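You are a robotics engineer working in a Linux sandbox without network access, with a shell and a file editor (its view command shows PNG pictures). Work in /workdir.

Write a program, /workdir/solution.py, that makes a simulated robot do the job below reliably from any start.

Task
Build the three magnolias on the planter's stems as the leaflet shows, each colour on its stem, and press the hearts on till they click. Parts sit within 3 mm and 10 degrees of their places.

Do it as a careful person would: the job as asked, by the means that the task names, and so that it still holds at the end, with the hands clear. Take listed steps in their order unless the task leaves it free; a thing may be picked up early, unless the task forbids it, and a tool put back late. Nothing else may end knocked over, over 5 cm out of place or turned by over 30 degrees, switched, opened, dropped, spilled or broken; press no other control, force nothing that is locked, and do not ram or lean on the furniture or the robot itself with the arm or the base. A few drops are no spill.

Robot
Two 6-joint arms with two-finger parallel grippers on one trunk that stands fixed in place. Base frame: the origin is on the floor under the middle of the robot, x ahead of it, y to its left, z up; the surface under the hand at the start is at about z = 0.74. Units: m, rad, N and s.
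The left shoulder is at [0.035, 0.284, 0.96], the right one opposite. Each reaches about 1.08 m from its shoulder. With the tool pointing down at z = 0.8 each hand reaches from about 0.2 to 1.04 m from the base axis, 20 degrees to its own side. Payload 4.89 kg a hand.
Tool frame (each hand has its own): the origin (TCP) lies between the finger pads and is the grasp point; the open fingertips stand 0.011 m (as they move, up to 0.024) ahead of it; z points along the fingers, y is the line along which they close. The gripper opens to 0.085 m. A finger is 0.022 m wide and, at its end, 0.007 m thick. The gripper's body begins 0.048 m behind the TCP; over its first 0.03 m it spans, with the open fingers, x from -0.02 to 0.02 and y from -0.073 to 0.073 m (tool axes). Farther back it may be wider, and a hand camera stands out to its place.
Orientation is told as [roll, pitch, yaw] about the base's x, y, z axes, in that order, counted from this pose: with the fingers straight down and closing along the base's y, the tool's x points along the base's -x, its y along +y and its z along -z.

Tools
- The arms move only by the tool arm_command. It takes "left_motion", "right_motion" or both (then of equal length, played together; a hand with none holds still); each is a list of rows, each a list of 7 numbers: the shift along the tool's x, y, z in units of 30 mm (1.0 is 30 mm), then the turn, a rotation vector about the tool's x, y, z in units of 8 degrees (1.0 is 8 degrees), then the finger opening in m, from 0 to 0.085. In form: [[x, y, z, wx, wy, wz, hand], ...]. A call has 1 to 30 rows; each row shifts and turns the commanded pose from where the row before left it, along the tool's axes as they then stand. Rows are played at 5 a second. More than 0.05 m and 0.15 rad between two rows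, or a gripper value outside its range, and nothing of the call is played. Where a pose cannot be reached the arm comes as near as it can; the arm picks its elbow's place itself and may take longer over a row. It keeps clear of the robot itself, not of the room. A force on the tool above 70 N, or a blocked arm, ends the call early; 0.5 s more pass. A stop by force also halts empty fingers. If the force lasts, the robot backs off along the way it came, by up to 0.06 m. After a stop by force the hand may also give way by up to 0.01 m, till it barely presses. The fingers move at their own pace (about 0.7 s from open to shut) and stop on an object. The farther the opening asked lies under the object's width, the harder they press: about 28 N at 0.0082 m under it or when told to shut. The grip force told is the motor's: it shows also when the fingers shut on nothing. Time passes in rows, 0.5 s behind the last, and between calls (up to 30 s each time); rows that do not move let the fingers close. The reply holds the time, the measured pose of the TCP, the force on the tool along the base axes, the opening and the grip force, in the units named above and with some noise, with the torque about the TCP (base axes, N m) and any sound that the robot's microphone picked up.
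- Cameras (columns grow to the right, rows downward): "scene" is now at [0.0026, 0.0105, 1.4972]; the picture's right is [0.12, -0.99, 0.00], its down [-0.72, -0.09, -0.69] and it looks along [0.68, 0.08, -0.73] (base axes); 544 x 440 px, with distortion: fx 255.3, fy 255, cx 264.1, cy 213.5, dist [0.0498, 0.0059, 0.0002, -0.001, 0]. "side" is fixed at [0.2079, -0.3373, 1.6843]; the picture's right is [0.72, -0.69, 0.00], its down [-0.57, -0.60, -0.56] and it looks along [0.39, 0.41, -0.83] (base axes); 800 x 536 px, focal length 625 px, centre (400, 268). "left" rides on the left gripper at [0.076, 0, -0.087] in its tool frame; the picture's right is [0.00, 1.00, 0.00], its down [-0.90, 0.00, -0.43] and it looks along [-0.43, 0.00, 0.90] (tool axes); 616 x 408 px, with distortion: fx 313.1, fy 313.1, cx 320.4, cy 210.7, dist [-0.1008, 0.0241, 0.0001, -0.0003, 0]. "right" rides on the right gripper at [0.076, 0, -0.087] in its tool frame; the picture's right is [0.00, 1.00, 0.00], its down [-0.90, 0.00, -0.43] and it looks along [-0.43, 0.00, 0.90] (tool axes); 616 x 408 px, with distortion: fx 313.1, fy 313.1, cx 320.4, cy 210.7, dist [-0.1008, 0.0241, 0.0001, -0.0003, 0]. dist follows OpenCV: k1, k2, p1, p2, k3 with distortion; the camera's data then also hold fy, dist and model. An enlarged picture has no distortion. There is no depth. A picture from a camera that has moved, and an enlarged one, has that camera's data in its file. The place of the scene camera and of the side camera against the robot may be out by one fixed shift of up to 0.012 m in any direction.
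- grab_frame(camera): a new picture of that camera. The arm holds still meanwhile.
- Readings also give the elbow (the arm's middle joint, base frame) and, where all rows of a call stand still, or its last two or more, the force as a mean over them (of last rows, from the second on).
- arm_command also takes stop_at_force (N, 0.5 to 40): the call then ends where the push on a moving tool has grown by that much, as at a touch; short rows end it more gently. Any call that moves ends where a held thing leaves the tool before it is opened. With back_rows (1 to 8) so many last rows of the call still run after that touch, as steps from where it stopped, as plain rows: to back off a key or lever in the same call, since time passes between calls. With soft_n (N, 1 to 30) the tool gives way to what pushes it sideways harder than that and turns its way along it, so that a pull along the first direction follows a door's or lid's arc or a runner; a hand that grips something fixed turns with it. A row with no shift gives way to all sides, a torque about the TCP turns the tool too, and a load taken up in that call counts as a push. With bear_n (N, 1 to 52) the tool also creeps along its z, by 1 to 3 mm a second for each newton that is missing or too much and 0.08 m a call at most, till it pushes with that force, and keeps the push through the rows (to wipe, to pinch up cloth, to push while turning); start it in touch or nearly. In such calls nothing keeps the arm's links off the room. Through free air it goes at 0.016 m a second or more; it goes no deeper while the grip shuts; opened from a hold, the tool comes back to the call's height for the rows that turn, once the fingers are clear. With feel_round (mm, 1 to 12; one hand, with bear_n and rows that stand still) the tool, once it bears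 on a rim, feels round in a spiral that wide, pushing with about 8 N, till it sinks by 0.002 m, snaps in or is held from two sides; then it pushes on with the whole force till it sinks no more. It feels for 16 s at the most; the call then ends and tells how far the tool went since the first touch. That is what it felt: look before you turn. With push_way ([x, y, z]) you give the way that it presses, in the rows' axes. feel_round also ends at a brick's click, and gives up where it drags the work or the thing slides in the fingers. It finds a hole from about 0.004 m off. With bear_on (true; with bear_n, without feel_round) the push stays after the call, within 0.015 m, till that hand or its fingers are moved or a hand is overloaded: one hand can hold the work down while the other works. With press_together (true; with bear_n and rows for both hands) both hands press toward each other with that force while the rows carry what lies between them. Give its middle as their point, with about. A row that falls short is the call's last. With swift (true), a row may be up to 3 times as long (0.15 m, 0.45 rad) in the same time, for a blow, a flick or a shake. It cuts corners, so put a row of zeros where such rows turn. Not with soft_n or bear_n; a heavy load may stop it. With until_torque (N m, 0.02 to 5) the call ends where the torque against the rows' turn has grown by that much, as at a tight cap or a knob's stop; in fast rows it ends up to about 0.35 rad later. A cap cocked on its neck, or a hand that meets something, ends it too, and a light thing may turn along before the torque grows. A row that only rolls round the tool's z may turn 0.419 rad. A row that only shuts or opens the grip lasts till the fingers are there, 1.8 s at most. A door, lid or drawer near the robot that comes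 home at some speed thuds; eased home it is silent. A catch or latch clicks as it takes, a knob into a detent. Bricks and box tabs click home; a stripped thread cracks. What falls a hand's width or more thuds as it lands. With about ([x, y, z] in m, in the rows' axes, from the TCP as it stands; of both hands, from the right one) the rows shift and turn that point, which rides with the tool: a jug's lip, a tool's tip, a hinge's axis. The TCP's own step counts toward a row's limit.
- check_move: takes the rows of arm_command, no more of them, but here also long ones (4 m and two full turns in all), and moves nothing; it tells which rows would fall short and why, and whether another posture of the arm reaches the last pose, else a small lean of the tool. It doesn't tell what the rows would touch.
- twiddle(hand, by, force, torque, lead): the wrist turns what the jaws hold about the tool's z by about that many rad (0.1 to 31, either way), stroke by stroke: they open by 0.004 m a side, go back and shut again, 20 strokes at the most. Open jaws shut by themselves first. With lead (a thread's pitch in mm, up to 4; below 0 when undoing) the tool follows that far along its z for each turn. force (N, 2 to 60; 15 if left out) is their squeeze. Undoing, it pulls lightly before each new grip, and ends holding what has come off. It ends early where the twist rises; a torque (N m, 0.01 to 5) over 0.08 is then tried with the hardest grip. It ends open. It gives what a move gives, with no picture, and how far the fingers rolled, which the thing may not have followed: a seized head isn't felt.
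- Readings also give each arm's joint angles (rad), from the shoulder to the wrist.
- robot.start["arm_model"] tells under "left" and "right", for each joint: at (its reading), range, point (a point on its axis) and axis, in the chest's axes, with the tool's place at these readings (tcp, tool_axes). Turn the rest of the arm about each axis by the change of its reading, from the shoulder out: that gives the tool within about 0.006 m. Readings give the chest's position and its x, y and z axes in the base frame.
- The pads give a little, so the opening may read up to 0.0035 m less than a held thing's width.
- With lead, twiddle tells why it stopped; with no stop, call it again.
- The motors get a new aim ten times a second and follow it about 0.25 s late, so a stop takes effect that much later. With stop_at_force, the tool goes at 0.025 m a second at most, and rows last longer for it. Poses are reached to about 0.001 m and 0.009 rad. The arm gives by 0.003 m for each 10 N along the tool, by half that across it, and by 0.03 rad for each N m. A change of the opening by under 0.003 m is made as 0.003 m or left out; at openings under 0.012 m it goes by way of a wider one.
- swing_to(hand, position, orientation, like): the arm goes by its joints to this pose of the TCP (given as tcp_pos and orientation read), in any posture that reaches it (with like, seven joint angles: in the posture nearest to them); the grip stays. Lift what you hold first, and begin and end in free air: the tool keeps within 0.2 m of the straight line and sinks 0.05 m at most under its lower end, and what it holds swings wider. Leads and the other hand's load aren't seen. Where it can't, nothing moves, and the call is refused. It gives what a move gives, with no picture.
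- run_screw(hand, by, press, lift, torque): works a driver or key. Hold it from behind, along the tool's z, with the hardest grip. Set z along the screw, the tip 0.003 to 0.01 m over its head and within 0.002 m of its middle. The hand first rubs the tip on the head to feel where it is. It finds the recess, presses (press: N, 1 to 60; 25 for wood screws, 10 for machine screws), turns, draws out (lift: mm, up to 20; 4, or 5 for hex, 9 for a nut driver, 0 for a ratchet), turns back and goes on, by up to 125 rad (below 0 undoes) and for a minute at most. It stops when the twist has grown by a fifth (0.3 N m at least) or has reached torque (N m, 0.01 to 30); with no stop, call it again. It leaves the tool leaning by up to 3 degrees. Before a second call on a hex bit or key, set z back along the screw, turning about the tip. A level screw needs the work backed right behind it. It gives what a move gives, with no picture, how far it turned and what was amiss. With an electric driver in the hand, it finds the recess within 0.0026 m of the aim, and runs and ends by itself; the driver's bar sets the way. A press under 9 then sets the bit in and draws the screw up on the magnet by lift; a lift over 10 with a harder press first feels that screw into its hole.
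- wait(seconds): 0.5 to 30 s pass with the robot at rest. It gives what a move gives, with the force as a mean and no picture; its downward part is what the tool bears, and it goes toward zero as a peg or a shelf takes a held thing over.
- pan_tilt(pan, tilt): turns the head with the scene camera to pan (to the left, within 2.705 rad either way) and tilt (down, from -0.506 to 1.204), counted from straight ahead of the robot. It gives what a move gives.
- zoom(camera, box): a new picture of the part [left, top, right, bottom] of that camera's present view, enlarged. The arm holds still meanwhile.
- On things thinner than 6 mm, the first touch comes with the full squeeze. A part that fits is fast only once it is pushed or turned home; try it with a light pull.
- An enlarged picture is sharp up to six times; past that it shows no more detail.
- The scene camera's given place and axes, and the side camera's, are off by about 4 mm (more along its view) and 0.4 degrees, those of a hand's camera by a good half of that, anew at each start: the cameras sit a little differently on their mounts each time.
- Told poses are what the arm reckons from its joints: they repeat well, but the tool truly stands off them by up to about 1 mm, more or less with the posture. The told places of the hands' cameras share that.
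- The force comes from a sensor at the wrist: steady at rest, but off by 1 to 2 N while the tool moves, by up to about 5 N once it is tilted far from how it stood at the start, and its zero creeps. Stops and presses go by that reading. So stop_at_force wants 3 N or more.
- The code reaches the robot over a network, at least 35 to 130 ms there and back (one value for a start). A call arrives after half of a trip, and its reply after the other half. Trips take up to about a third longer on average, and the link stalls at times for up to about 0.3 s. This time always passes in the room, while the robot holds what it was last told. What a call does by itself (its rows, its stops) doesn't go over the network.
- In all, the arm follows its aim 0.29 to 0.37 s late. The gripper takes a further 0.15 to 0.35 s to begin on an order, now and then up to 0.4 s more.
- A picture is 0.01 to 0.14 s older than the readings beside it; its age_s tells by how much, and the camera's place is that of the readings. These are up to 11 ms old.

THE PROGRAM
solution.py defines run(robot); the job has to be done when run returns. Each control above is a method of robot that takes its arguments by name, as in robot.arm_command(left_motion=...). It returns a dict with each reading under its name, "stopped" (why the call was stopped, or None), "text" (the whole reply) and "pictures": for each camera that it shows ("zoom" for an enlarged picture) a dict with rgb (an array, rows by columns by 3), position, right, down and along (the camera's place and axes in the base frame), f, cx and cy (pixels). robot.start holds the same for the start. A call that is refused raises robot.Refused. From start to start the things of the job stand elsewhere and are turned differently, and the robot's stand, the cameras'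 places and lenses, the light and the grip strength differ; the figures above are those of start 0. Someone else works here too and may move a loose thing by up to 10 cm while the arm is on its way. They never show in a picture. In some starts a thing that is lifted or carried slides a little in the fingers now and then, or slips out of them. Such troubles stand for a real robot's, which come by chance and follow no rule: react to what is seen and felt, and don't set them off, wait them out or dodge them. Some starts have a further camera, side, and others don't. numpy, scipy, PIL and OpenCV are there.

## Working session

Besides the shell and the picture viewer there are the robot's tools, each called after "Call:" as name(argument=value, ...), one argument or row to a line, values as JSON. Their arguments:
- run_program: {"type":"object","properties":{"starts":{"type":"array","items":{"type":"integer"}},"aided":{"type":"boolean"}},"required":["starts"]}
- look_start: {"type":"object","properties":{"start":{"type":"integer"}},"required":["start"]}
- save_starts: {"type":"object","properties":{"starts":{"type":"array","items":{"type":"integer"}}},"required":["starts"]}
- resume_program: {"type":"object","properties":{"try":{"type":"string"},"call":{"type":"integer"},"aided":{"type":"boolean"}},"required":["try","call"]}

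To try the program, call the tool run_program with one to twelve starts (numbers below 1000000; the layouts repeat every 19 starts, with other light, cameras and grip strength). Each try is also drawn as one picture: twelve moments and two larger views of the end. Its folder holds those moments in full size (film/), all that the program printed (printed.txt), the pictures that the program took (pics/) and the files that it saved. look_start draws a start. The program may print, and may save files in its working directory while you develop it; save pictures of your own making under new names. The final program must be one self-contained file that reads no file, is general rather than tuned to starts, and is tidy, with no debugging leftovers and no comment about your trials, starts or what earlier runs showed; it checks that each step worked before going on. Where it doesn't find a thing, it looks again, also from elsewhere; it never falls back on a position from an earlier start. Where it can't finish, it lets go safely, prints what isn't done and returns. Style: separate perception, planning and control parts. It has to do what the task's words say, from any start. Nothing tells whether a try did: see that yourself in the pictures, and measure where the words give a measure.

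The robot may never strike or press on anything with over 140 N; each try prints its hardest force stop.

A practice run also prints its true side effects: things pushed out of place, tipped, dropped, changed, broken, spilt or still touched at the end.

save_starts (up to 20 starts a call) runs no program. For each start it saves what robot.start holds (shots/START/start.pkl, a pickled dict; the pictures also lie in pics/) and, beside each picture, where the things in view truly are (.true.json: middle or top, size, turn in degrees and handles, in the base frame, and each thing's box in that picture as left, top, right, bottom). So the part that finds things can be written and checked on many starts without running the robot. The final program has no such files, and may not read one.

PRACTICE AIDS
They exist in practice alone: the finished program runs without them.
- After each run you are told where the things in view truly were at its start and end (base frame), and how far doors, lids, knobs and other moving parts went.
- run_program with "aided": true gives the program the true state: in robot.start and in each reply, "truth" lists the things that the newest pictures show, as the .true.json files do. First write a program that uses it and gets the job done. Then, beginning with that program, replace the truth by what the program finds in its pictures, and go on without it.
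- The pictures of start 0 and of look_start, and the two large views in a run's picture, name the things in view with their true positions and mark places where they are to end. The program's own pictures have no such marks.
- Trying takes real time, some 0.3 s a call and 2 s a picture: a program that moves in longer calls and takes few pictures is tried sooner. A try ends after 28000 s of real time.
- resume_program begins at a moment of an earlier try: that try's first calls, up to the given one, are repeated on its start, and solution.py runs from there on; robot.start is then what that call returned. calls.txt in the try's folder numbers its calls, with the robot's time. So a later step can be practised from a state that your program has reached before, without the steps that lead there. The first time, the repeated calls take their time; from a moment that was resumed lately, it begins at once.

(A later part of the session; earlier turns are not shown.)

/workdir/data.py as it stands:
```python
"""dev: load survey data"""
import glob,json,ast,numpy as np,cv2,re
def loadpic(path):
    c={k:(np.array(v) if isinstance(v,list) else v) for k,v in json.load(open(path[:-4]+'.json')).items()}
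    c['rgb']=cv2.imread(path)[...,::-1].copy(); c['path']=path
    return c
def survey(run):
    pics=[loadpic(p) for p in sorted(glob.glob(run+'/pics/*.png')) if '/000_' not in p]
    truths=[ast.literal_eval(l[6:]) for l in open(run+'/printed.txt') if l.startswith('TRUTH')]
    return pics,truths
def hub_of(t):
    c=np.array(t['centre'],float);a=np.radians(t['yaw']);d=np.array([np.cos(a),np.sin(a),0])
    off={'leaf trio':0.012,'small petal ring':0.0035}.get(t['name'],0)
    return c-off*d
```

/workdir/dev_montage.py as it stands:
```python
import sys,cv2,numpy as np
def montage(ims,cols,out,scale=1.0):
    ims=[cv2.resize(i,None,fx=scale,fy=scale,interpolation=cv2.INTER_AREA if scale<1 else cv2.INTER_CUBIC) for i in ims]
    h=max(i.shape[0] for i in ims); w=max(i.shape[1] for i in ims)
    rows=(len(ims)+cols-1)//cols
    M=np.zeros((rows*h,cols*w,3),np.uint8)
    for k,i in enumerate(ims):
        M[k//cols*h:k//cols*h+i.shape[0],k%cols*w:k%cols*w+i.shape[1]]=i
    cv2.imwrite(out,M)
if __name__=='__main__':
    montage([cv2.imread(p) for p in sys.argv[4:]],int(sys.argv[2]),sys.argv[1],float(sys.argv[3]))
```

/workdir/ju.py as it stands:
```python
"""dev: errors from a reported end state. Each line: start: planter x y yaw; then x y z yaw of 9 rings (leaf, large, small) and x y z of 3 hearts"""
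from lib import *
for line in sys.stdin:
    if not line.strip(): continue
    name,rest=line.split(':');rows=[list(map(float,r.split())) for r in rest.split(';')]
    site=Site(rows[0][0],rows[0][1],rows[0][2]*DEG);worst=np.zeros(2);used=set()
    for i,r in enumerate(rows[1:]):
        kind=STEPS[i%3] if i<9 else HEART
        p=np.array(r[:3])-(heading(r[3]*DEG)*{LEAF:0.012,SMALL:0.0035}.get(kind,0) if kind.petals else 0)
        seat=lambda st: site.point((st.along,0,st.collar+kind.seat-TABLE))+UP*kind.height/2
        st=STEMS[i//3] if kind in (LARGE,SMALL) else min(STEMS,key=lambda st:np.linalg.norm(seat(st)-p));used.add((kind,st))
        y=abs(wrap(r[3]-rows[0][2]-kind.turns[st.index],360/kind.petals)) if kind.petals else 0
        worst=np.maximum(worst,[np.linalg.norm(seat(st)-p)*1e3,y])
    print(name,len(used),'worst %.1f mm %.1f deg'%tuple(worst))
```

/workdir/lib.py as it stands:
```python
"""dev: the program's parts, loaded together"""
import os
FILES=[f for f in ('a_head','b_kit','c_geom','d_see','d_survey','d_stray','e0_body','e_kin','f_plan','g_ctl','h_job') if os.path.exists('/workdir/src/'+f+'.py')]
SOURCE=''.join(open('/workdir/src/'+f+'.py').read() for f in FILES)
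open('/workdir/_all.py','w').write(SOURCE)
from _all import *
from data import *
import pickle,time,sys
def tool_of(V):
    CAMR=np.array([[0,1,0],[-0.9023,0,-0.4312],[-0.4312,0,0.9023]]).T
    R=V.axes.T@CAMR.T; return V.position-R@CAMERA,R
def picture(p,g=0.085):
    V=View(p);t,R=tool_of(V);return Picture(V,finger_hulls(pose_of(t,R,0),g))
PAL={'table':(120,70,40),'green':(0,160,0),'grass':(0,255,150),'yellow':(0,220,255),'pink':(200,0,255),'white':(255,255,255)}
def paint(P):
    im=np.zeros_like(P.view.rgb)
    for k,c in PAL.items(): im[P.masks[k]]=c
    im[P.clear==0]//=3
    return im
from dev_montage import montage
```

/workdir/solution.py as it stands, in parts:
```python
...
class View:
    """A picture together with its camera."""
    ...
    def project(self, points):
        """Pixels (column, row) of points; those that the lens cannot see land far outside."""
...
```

View /workdir/v/a.png

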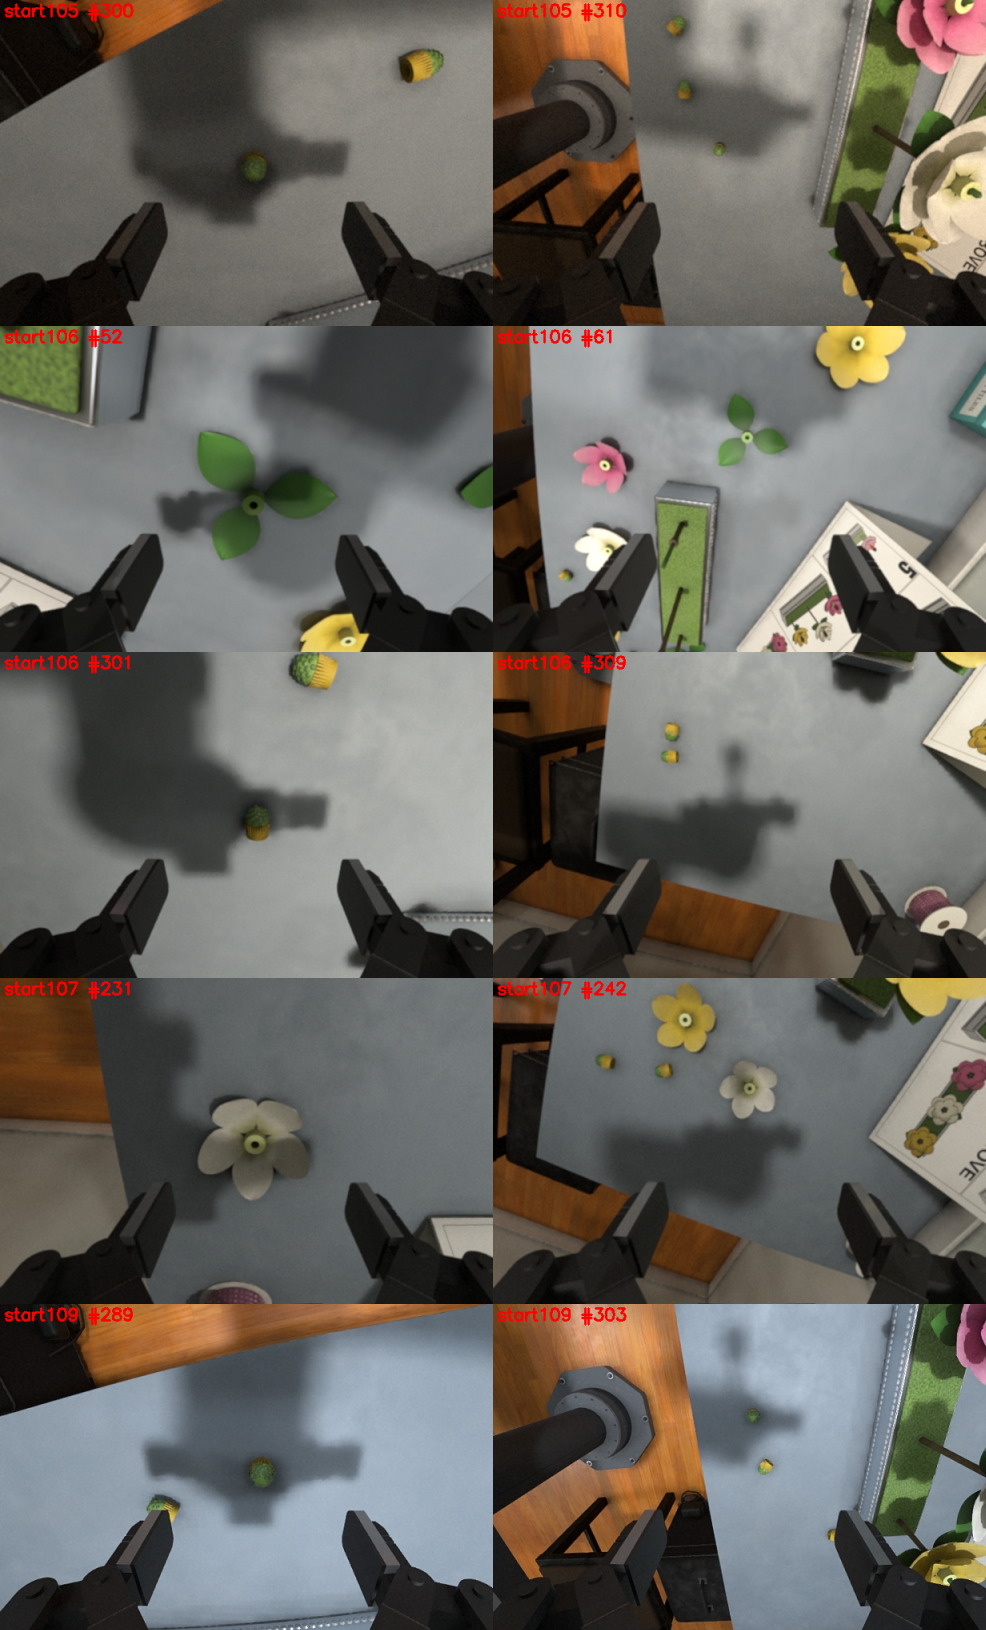

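Call:
run_program(
  starts=[110,111,112,113,114,115,116,117,118],
)

```text
start 110: the program ran to its end; ended at 695 s after 391 calls; force stops 0; side effects: none; picture: runs/023_start110/film.png
truly, at the start (base frame, m): mirrored planter middle [0.895, 0.103, 0.847], turned -89.0 degrees; leaf trio middle [0.687, 0.412, 0.746], turned -68.0 degrees; large petal ring middle [0.664, -0.27, 0.751], turned 69.0 degrees; small petal ring middle [0.72, 0.116, 0.754], turned 32.0 degrees; leaf trio middle [0.834, -0.214, 0.746], turned -19.0 degrees; large petal ring middle [0.638, 0.235, 0.751], turned -5.0 degrees; small petal ring middle [0.914, -0.334, 0.754], turned -98.0 degrees; leaf trio middle [0.912, 0.383, 0.746], turned -19.0 degrees; large petal ring middle [0.88, 0.528, 0.751], turned 157.0 degrees; small petal ring middle [0.642, -0.036, 0.754], turned 125.0 degrees; flower heart middle [0.756, -0.066, 0.748], turned -72.0 degrees; flower heart middle [0.808, 0.227, 0.748], turned 33.0 degrees; flower heart middle [0.752, -0.022, 0.748], turned -89.0 degrees
truly, at the end (base frame, m): mirrored planter middle [0.895, 0.103, 0.847], turned -89.0 degrees; leaf trio middle [0.903, -0.033, 0.876], turned -59.0 degrees; large petal ring middle [0.894, 0.227, 0.863], turned 90.0 degrees; small petal ring middle [0.896, 0.228, 0.878], turned 14.0 degrees; leaf trio middle [0.907, 0.103, 0.916], turned 1.0 degrees; large petal ring middle [0.895, 0.102, 0.933], turned -19.0 degrees; small petal ring middle [0.897, 0.101, 0.948], turned -50.0 degrees; leaf trio middle [0.9, 0.217, 0.846], turned -58.0 degrees; large petal ring middle [0.896, -0.022, 0.893], turned 170.0 degrees; small petal ring middle [0.895, -0.02, 0.908], turned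 103.0 degrees; flower heart middle [0.896, -0.022, 0.917], turned -149.0 degrees; flower heart middle [0.894, 0.228, 0.887], turned 134.0 degrees; flower heart middle [0.895, 0.103, 0.957], turned -75.0 degrees
All three magnolias are built.

start 111: the program ran to its end; ended at 639 s after 380 calls; force stops 0; side effects: none; picture: runs/023_start111/film.png
truly, at the start (base frame, m): mirrored planter middle [0.727, 0.159, 0.847], turned -83.0 degrees; leaf trio middle [0.622, 0.543, 0.746], turned -102.0 degrees; large petal ring middle [0.533, -0.215, 0.751], turned -2.0 degrees; small petal ring middle [0.57, 0.217, 0.754], turned 10.0 degrees; leaf trio middle [0.679, -0.079, 0.746], turned -87.0 degrees; large petal ring middle [0.568, 0.373, 0.751], turned 78.0 degrees; small petal ring middle [0.697, -0.208, 0.754], turned 29.0 degrees; leaf trio middle [0.72, 0.403, 0.746], turned 6.0 degrees; large petal ring middle [0.769, 0.565, 0.751], turned -160.0 degrees; small petal ring middle [0.664, -0.336, 0.754], turned -110.0 degrees; flower heart middle [0.561, -0.095, 0.748], turned 61.0 degrees; flower heart middle [0.463, -0.101, 0.748], turned -71.0 degrees; flower heart middle [0.43, -0.055, 0.748], turned 8.0 degrees; magnolia leaflet middle [0.939, 0.227, 0.873], turned -82.0 degrees
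truly, at the end (base frame, m): mirrored planter middle [0.727, 0.158, 0.847], turned -83.0 degrees; leaf trio middle [0.73, 0.034, 0.876], turned -174.0 degrees; large petal ring middle [0.713, 0.282, 0.863], turned -22.0 degrees; small petal ring middle [0.714, 0.281, 0.878], turned -53.0 degrees; leaf trio middle [0.723, 0.147, 0.916], turned -113.0 degrees; large petal ring middle [0.727, 0.159, 0.933], turned 47.0 degrees; small petal ring middle [0.73, 0.159, 0.948], turned 28.0 degrees; leaf trio middle [0.72, 0.273, 0.846], turned -52.0 degrees; large petal ring middle [0.742, 0.034, 0.893], turned 118.0 degrees; small petal ring middle [0.741, 0.032, 0.908], turned -107.0 degrees; flower heart middle [0.713, 0.283, 0.887], turned -173.0 degrees; flower heart middle [0.727, 0.158, 0.957], turned 5.0 degrees; flower heart middle [0.742, 0.034, 0.917], turned -177.0 degrees; push-on candle cup middle [0.59, 0.825, 0.757], turned -90.0 degrees
Trying again: the heart has left the fingers.
All three magnolias are built.

start 112: the program ran to its end; ended at 645 s after 357 calls; force stops 0; side effects: none; picture: runs/023_start112/film.png
truly, at the start (base frame, m): mirrored planter middle [0.814, 0.108, 0.847], turned -84.0 degrees; leaf trio middle [0.608, 0.49, 0.746], turned -87.0 degrees; large petal ring middle [0.595, -0.358, 0.751], turned 32.0 degrees; small petal ring middle [0.604, 0.09, 0.754], turned 75.0 degrees; leaf trio middle [0.786, -0.204, 0.746], turned -51.0 degrees; large petal ring middle [0.635, 0.347, 0.751], turned -13.0 degrees; small petal ring middle [0.743, -0.369, 0.754], turned -32.0 degrees; leaf trio middle [0.824, 0.362, 0.746], turned -41.0 degrees; large petal ring middle [0.825, 0.541, 0.751], turned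 73.0 degrees; small petal ring middle [0.592, -0.099, 0.754], turned -21.0 degrees; flower heart middle [0.532, 0.225, 0.748], turned 55.0 degrees; flower heart middle [0.73, 0.123, 0.748], turned -106.0 degrees; flower heart middle [0.678, -0.194, 0.748], turned -34.0 degrees
truly, at the end (base frame, m): mirrored planter middle [0.814, 0.108, 0.847], turned -84.0 degrees; leaf trio middle [0.815, -0.018, 0.876], turned -174.0 degrees; large petal ring middle [0.799, 0.232, 0.863], turned 37.0 degrees; small petal ring middle [0.799, 0.234, 0.878], turned 91.0 degrees; leaf trio middle [0.825, 0.109, 0.916], turned 7.0 degrees; large petal ring middle [0.813, 0.108, 0.933], turned -13.0 degrees; small petal ring middle [0.816, 0.109, 0.948], turned 27.0 degrees; leaf trio middle [0.807, 0.222, 0.846], turned -53.0 degrees; large petal ring middle [0.827, -0.016, 0.893], turned -4.0 degrees; small petal ring middle [0.829, -0.018, 0.908], turned -36.0 degrees; flower heart middle [0.814, 0.108, 0.957], turned -175.0 degrees; flower heart middle [0.8, 0.232, 0.887], turned -69.0 degrees; flower heart middle [0.828, -0.016, 0.917], turned -144.0 degrees
All three magnolias are built.

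start 113: the program ran to its end; ended at 644 s after 357 calls; force stops 0; side effects: none; picture: runs/023_start113/film.png
truly, at the start (base frame, m): mirrored planter middle [0.683, 0.197, 0.847], turned -90.0 degrees; leaf trio middle [0.503, 0.573, 0.746], turned -110.0 degrees; large petal ring middle [0.491, -0.211, 0.751], turned -24.0 degrees; small petal ring middle [0.514, 0.225, 0.754], turned 126.0 degrees; leaf trio middle [0.748, -0.089, 0.746], turned -28.0 degrees; large petal ring middle [0.5, 0.426, 0.751], turned 40.0 degrees; small petal ring middle [0.788, -0.284, 0.754], turned -133.0 degrees; leaf trio middle [0.711, 0.45, 0.746], turned 5.0 degrees; large petal ring middle [0.671, 0.596, 0.751], turned -25.0 degrees; small petal ring middle [0.491, -0.073, 0.754], turned 62.0 degrees; flower heart middle [0.777, 0.242, 0.748], turned -137.0 degrees; flower heart middle [0.426, 0.169, 0.748], turned 121.0 degrees; flower heart middle [0.479, 0.096, 0.748], turned -117.0 degrees; magnolia leaflet middle [0.919, 0.273, 0.873], turned -93.0 degrees; rhinestone trim spool middle [1.0, -0.25, 0.768], turned -90.0 degrees
truly, at the end (base frame, m): mirrored planter middle [0.683, 0.198, 0.847], turned -90.0 degrees; leaf trio middle [0.671, 0.073, 0.876], turned 179.0 degrees; large petal ring middle [0.684, 0.323, 0.863], turned 90.0 degrees; small petal ring middle [0.681, 0.324, 0.878], turned 156.0 degrees; leaf trio middle [0.695, 0.197, 0.916], turned 0.0 degrees; large petal ring middle [0.684, 0.198, 0.933], turned 39.0 degrees; small petal ring middle [0.682, 0.195, 0.948], turned -123.0 degrees; leaf trio middle [0.69, 0.313, 0.846], turned -61.0 degrees; large petal ring middle [0.683, 0.073, 0.893], turned -70.0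 degrees; small petal ring middle [0.683, 0.075, 0.908], turned 102.0 degrees; flower heart middle [0.683, 0.073, 0.917], turned -77.0 degrees; flower heart middle [0.683, 0.198, 0.957], turned -151.0 degrees; flower heart middle [0.684, 0.323, 0.887], turned 1.0 degrees
All three magnolias are built.

start 114: the program ran to its end; ended at 627 s after 357 calls; force stops 0; side effects: none; picture: runs/023_start114/film.png
truly, at the start (base frame, m): mirrored planter middle [0.707, 0.149, 0.847], turned -76.0 degrees; leaf trio middle [0.571, 0.528, 0.746], turned -90.0 degrees; large petal ring middle [0.596, -0.305, 0.751], turned 93.0 degrees; small petal ring middle [0.54, 0.257, 0.754], turned 19.0 degrees; leaf trio middle [0.739, -0.131, 0.746], turned -50.0 degrees; large petal ring middle [0.618, 0.39, 0.751], turned -166.0 degrees; small petal ring middle [0.717, -0.291, 0.754], turned 77.0 degrees; leaf trio middle [0.796, 0.399, 0.746], turned -14.0 degrees; large petal ring middle [0.715, 0.57, 0.751], turned -157.0 degrees; small petal ring middle [0.539, -0.158, 0.754], turned -81.0 degrees; flower heart middle [0.494, 0.436, 0.748], turned -94.0 degrees; flower heart middle [0.502, 0.051, 0.748], turned 172.0 degrees; flower heart middle [0.51, 0.012, 0.748], turned -153.0 degrees; magnolia leaflet middle [0.98, 0.214, 0.873], turned -89.0 degrees
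truly, at the end (base frame, m): mirrored planter middle [0.707, 0.149, 0.847], turned -76.0 degrees; leaf trio middle [0.726, 0.025, 0.876], turned -166.0 degrees; large petal ring middle [0.676, 0.271, 0.863], turned 104.0 degrees; small petal ring middle [0.679, 0.271, 0.878], turned 27.0 degrees; leaf trio middle [0.719, 0.152, 0.916], turned 17.0 degrees; large petal ring middle [0.707, 0.149, 0.933], turned 174.0 degrees; small petal ring middle [0.707, 0.151, 0.948], turned 106.0 degrees; leaf trio middle [0.685, 0.263, 0.846], turned -45.0 degrees; large petal ring middle [0.738, 0.028, 0.893], turned 123.0 degrees; small petal ring middle [0.737, 0.025, 0.908], turned -100.0 degrees; flower heart middle [0.677, 0.27, 0.887], turned 90.0 degrees; flower heart middle [0.707, 0.149, 0.957], turned -77.0 degrees; flower heart middle [0.738, 0.028, 0.917], turned 102.0 degrees
All three magnolias are built.

start 115: the program ran to its end; ended at 648 s after 375 calls; force stops 0; side effects: none; picture: runs/023_start115/film.png
truly, at the start (base frame, m): mirrored planter middle [0.848, 0.165, 0.847], turned -95.0 degrees; leaf trio middle [0.649, 0.558, 0.746], turned -73.0 degrees; large petal ring middle [0.622, -0.283, 0.751], turned -108.0 degrees; small petal ring middle [0.674, 0.234, 0.754], turned 62.0 degrees; leaf trio middle [0.752, -0.082, 0.746], turned -38.0 degrees; large petal ring middle [0.67, 0.377, 0.751], turned -50.0 degrees; small petal ring middle [0.768, -0.307, 0.754], turned -124.0 degrees; leaf trio middle [0.842, 0.438, 0.746], turned 25.0 degrees; large petal ring middle [0.839, 0.598, 0.751], turned 160.0 degrees; small petal ring middle [0.613, -0.141, 0.754], turned -78.0 degrees; flower heart middle [0.6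, -0.066, 0.748], turned 4.0 degrees; flower heart middle [0.762, 0.04, 0.748], turned 11.0 degrees; flower heart middle [0.759, 0.161, 0.748], turned -153.0 degrees
truly, at the end (base frame, m): mirrored planter middle [0.848, 0.165, 0.847], turned -95.0 degrees; leaf trio middle [0.825, 0.041, 0.876], turned 176.0 degrees; large petal ring middle [0.858, 0.29, 0.863], turned -35.0 degrees; small petal ring middle [0.858, 0.292, 0.878], turned 80.0 degrees; leaf trio middle [0.86, 0.164, 0.916], turned -4.0 degrees; large petal ring middle [0.848, 0.165, 0.933], turned -85.0 degrees; small petal ring middle [0.849, 0.163, 0.948], turned -56.0 degrees; leaf trio middle [0.864, 0.299, 0.846], turned 56.0 degrees; large petal ring middle [0.838, 0.04, 0.893], turned 106.0 degrees; small petal ring middle [0.839, 0.039, 0.908], turned -46.0 degrees; flower heart middle [0.838, 0.04, 0.917], turned -92.0 degrees; flower heart middle [0.848, 0.165, 0.957], turned -112.0 degrees; flower heart middle [0.858, 0.289, 0.887], turned -61.0 degrees
All three magnolias are built.

start 116: the program ran to its end; ended at 571 s after 347 calls; force stops 0; side effects: none; picture: runs/023_start116/film.png
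truly, at the start (base frame, m): mirrored planter middle [0.82, 0.263, 0.847], turned -88.0 degrees; leaf trio middle [0.633, 0.635, 0.746], turned -84.0 degrees; large petal ring middle [0.646, -0.131, 0.751], turned -23.0 degrees; small petal ring middle [0.583, 0.25, 0.754], turned 65.0 degrees; leaf trio middle [0.81, -0.035, 0.746], turned -58.0 degrees; large petal ring middle [0.619, 0.491, 0.751], turned 15.0 degrees; small petal ring middle [0.786, -0.187, 0.754], turned -143.0 degrees; leaf trio middle [0.913, 0.514, 0.746], turned -33.0 degrees; large petal ring middle [0.77, 0.646, 0.751], turned 86.0 degrees; small petal ring middle [0.666, 0.049, 0.754], turned 102.0 degrees; flower heart middle [0.56, 0.349, 0.748], turned 126.0 degrees; flower heart middle [0.661, 0.388, 0.748], turned 174.0 degrees; flower heart middle [0.628, -0.026, 0.748], turned -115.0 degrees; magnolia leaflet middle [1.012, 0.179, 0.873], turned -85.0 degrees
truly, at the end (base frame, m): mirrored planter middle [0.82, 0.263, 0.847], turned -88.0 degrees; leaf trio middle [0.813, 0.138, 0.876], turned -178.0 degrees; large petal ring middle [0.814, 0.389, 0.863], turned 32.0 degrees; small petal ring middle [0.814, 0.391, 0.878], turned 88.0 degrees; leaf trio middle [0.831, 0.264, 0.916], turned 1.0 degrees; large petal ring middle [0.819, 0.264, 0.933], turned -21.0 degrees; small petal ring middle [0.818, 0.262, 0.948], turned -119.0 degrees; leaf trio middle [0.82, 0.378, 0.846], turned -58.0 degrees; large petal ring middle [0.825, 0.138, 0.893], turned 52.0 degrees; small petal ring middle [0.824, 0.141, 0.908], turned 104.0 degrees; flower heart middle [0.82, 0.263, 0.957], turned -58.0 degrees; flower heart middle [0.814, 0.388, 0.887], turned -30.0 degrees; flower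 heart middle [0.825, 0.138, 0.917], turned 3.0 degrees
All three magnolias are built.

start 117: the program ran to its end; ended at 602 s after 349 calls; force stops 0; side effects: none; picture: runs/023_start117/film.png
truly, at the start (base frame, m): mirrored planter middle [0.69, 0.2, 0.847], turned -90.0 degrees; leaf trio middle [0.526, 0.587, 0.746], turned -105.0 degrees; large petal ring middle [0.548, -0.164, 0.751], turned -170.0 degrees; small petal ring middle [0.469, 0.17, 0.754], turned 60.0 degrees; leaf trio middle [0.764, -0.076, 0.746], turned -15.0 degrees; large petal ring middle [0.511, 0.44, 0.751], turned -21.0 degrees; small petal ring middle [0.712, -0.247, 0.754], turned 154.0 degrees; leaf trio middle [0.676, 0.459, 0.746], turned -23.0 degrees; large petal ring middle [0.704, 0.61, 0.751], turned -23.0 degrees; small petal ring middle [0.573, -0.027, 0.754], turned -119.0 degrees; flower heart middle [0.611, 0.161, 0.748], turned 133.0 degrees; flower heart middle [0.776, 0.301, 0.748], turned -49.0 degrees; flower heart middle [0.536, 0.315, 0.748], turned -133.0 degrees; magnolia leaflet middle [0.911, 0.269, 0.873], turned -90.0 degrees
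truly, at the end (base frame, m): mirrored planter middle [0.69, 0.2, 0.847], turned -90.0 degrees; leaf trio middle [0.678, 0.076, 0.876], turned 178.0 degrees; large petal ring middle [0.691, 0.325, 0.863], turned -91.0 degrees; small petal ring middle [0.692, 0.326, 0.878], turned 13.0 degrees; leaf trio middle [0.702, 0.2, 0.916], turned 1.0 degrees; large petal ring middle [0.69, 0.2, 0.933], turned -20.0 degrees; small petal ring middle [0.688, 0.2, 0.948], turned 166.0 degrees; leaf trio middle [0.696, 0.315, 0.846], turned -60.0 degrees; large petal ring middle [0.69, 0.075, 0.893], turned -72.0 degrees; small petal ring middle [0.689, 0.073, 0.908], turned -115.0 degrees; flower heart middle [0.69, 0.2, 0.957], turned -52.0 degrees; flower heart middle [0.69, 0.075, 0.917], turned 101.0 degrees; flower heart middle [0.69, 0.325, 0.887], turned -179.0 degrees
All three magnolias are built.

start 118: the program ran to its end; ended at 718 s after 430 calls; force stops 0; side effects: none; picture: runs/023_start118/film.png
truly, at the start (base frame, m): mirrored planter middle [0.754, 0.206, 0.847], turned -87.0 degrees; leaf trio middle [0.577, 0.57, 0.746], turned -91.0 degrees; large petal ring middle [0.514, -0.23, 0.751], turned 133.0 degrees; small petal ring middle [0.533, 0.258, 0.754], turned -27.0 degrees; leaf trio middle [0.779, -0.109, 0.746], turned -38.0 degrees; large petal ring middle [0.627, 0.446, 0.751], turned 83.0 degrees; small petal ring middle [0.719, -0.251, 0.754], turned -153.0 degrees; leaf trio middle [0.756, 0.494, 0.746], turned -14.0 degrees; large petal ring middle [0.75, 0.691, 0.751], turned -111.0 degrees; small petal ring middle [0.597, -0.034, 0.754], turned -140.0 degrees; flower heart middle [0.609, 0.048, 0.748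], turned 71.0 degrees; flower heart middle [0.639, 0.277, 0.748], turned 24.0 degrees; flower heart middle [0.595, 0.106, 0.748], turned 18.0 degrees
truly, at the end (base frame, m): mirrored planter middle [0.754, 0.206, 0.847], turned -87.0 degrees; leaf trio middle [0.749, 0.081, 0.876], turned -178.0 degrees; large petal ring middle [0.747, 0.331, 0.863], turned -147.0 degrees; small petal ring middle [0.749, 0.331, 0.878], turned 18.0 degrees; leaf trio middle [0.765, 0.207, 0.916], turned 4.0 degrees; large petal ring middle [0.754, 0.207, 0.933], turned 43.0 degrees; small petal ring middle [0.752, 0.205, 0.948], turned -119.0 degrees; leaf trio middle [0.754, 0.321, 0.846], turned -57.0 degrees; large petal ring middle [0.761, 0.082, 0.893], turned 173.0 degrees; small petal ring middle [0.759, 0.08, 0.908], turned -111.0 degrees; flower heart middle [0.761, 0.082, 0.917], turned -72.0 degrees; flower heart middle [0.747, 0.331, 0.887], turned 49.0 degrees; flower heart middle [0.754, 0.206, 0.957], turned -159.0 degrees
All three magnolias are built.
```

```bash
cd /workdir; python ju.py <<'EOF'
110: .895 .103 -89; .903 -.033 .876 -59; .894 .227 .863 90; .896 .228 .878 14; .907 .103 .916 1; .895 .102 .933 -19; .897 .101 .948 -50; .9 .217 .846 -58; .896 -.022 .893 170; .895 -.02 .908 103; .896 -.022 .917; .894 .228 .887; .895 .103 .957
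111: .727 .158 -83; .73 .034 .876 -174; .713 .282 .863 -22; .714 .281 .878 -53; .723 .147 .916 -113; .727 .159 .933 47; .73 .159 .948 28; .72 .273 .846 -52; .742 .034 .893 118; .741 .032 .908 -107; .713 .283 .887; .727 .158 .957; .742 .034 .917
112: .814 .108 -84; .815 -.018 .876 -174; .799 .232 .863 37; .799 .234 .878 91; .825 .109 .916 7; .813 .108 .933 -13; .816 .109 .948 27; .807 .222 .846 -53; .827 -.016 .893 -4; .829 -.018 .908 -36; .814 .108 .957; .8 .232 .887; .828 -.016 .917
113: .683 .198 -90; .671 .073 .876 179; .684 .323 .863 90; .681 .324 .878 156; .695 .197 .916 0; .684 .198 .933 39; .682 .195 .948 -123; .69 .313 .846 -61; .683 .073 .893 -70; .683 .075 .908 102; .683 .073 .917; .683 .198 .957; .684 .323 .887
114: .707 .149 -76; .726 .025 .876 -166; .676 .271 .863 104; .679 .271 .878 27; .719 .152 .916 17; .707 .149 .933 174; .707 .151 .948 106; .685 .263 .846 -45; .738 .028 .893 123; .737 .025 .908 -100; .677 .27 .887; .707 .149 .957; .738 .028 .917
115: .848 .165 -95; .825 .041 .876 176; .858 .29 .863 -35; .858 .292 .878 80; .86 .164 .916 -4; .848 .165 .933 -85; .849 .163 .948 -56; .864 .299 .846 56; .838 .04 .893 106; .839 .039 .908 -46; .838 .04 .917; .848 .165 .957; .858 .289 .887
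116: .82 .263 -88; .813 .138 .876 -178; .814 .389 .863 32; .814 .391 .878 88; .831 .264 .916 1; .819 .264 .933 -21; .818 .262 .948 -119; .82 .378 .846 -58; .825 .138 .893 52; .824 .141 .908 104; .82 .263 .957; .814 .388 .887; .825 .138 .917
117: .69 .2 -90; .678 .076 .876 178; .691 .325 .863 -91; .692 .326 .878 13; .702 .2 .916 1; .69 .2 .933 -20; .688 .2 .948 166; .696 .315 .846 -60; .69 .075 .893 -72; .689 .073 .908 -115; .69 .2 .957; .69 .075 .917; .69 .325 .887
118: .754 .206 -87; .749 .081 .876 -178; .747 .331 .863 -147; .749 .331 .878 18; .765 .207 .916 4; .754 .207 .933 43; .752 .205 .948 -119; .754 .321 .846 -57; .761 .082 .893 173; .759 .08 .908 -111; .761 .082 .917; .747 .331 .887; .754 .206 .957
EOF
cmp solution.py runs/023_start118/solution.py && cmp solution.py runs/021_start100/solution.py && echo same file
python - <<'EOF'
from lib import *
import glob
ims=[]
for r in sorted(glob.glob('runs/02[123]_*')):
    fs=sorted((f for f in glob.glob(r+'/film/*.png')));im=cv2.imread(fs[-1]);h,w=im.shape[:2]
    import json
    V=View(loadpic(r+'/pics/000_scene.png'))
    ims.append((r,im,V))
P={100:(.905,.265),101:(.738,.06),102:(.584,.076),103:(.761,.041),104:(.797,.204),105:(.86,.21),106:(.658,.111),107:(.767,.219),108:(.726,.21),109:(.887,.084),110:(.895,.103),111:(.727,.158),112:(.814,.108),113:(.683,.198),114:(.707,.149),115:(.848,.165),116:(.82,.263),117:(.69,.2),118:(.754,.206)}
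out=[]
for r,im,V in ims:
    n=int(r[-3:]);k=im.shape[1]/V.size[0];c=V.project(np.r_[P[n],0.88])*k
    crop=cv2.getRectSubPix(im,(int(140*k),int(105*k)),tuple(map(float,c)))
    out.append(cv2.putText(cv2.resize(crop,(280,210),interpolation=cv2.INTER_CUBIC),str(n),(5,20),0,0.7,(0,0,255),2))
out.append(np.zeros_like(out[0]))
montage(out,5,'v/a.png',1.0)
EOF
```

```text
110 12 worst 2.1 mm 1.0 deg
111 12 worst 1.8 mm 1.0 deg
112 12 worst 2.7 mm 1.0 deg
113 12 worst 1.7 mm 1.0 deg
114 12 worst 1.7 mm 3.0 deg
115 12 worst 1.9 mm 1.0 deg
116 12 worst 2.1 mm 3.0 deg
117 12 worst 1.7 mm 2.0 deg
118 12 worst 2.2 mm 2.5 deg
same file
```

View /workdir/v/a.png

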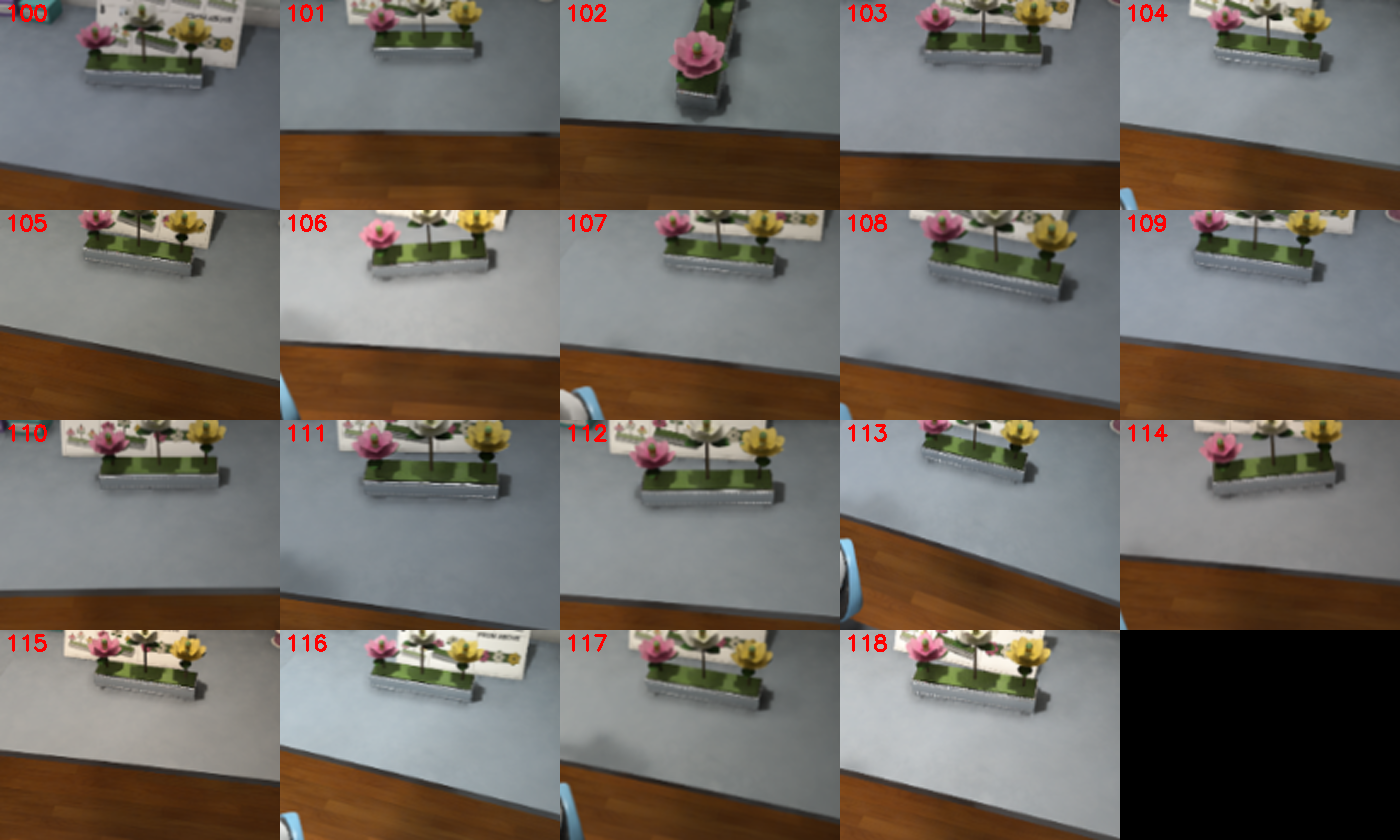

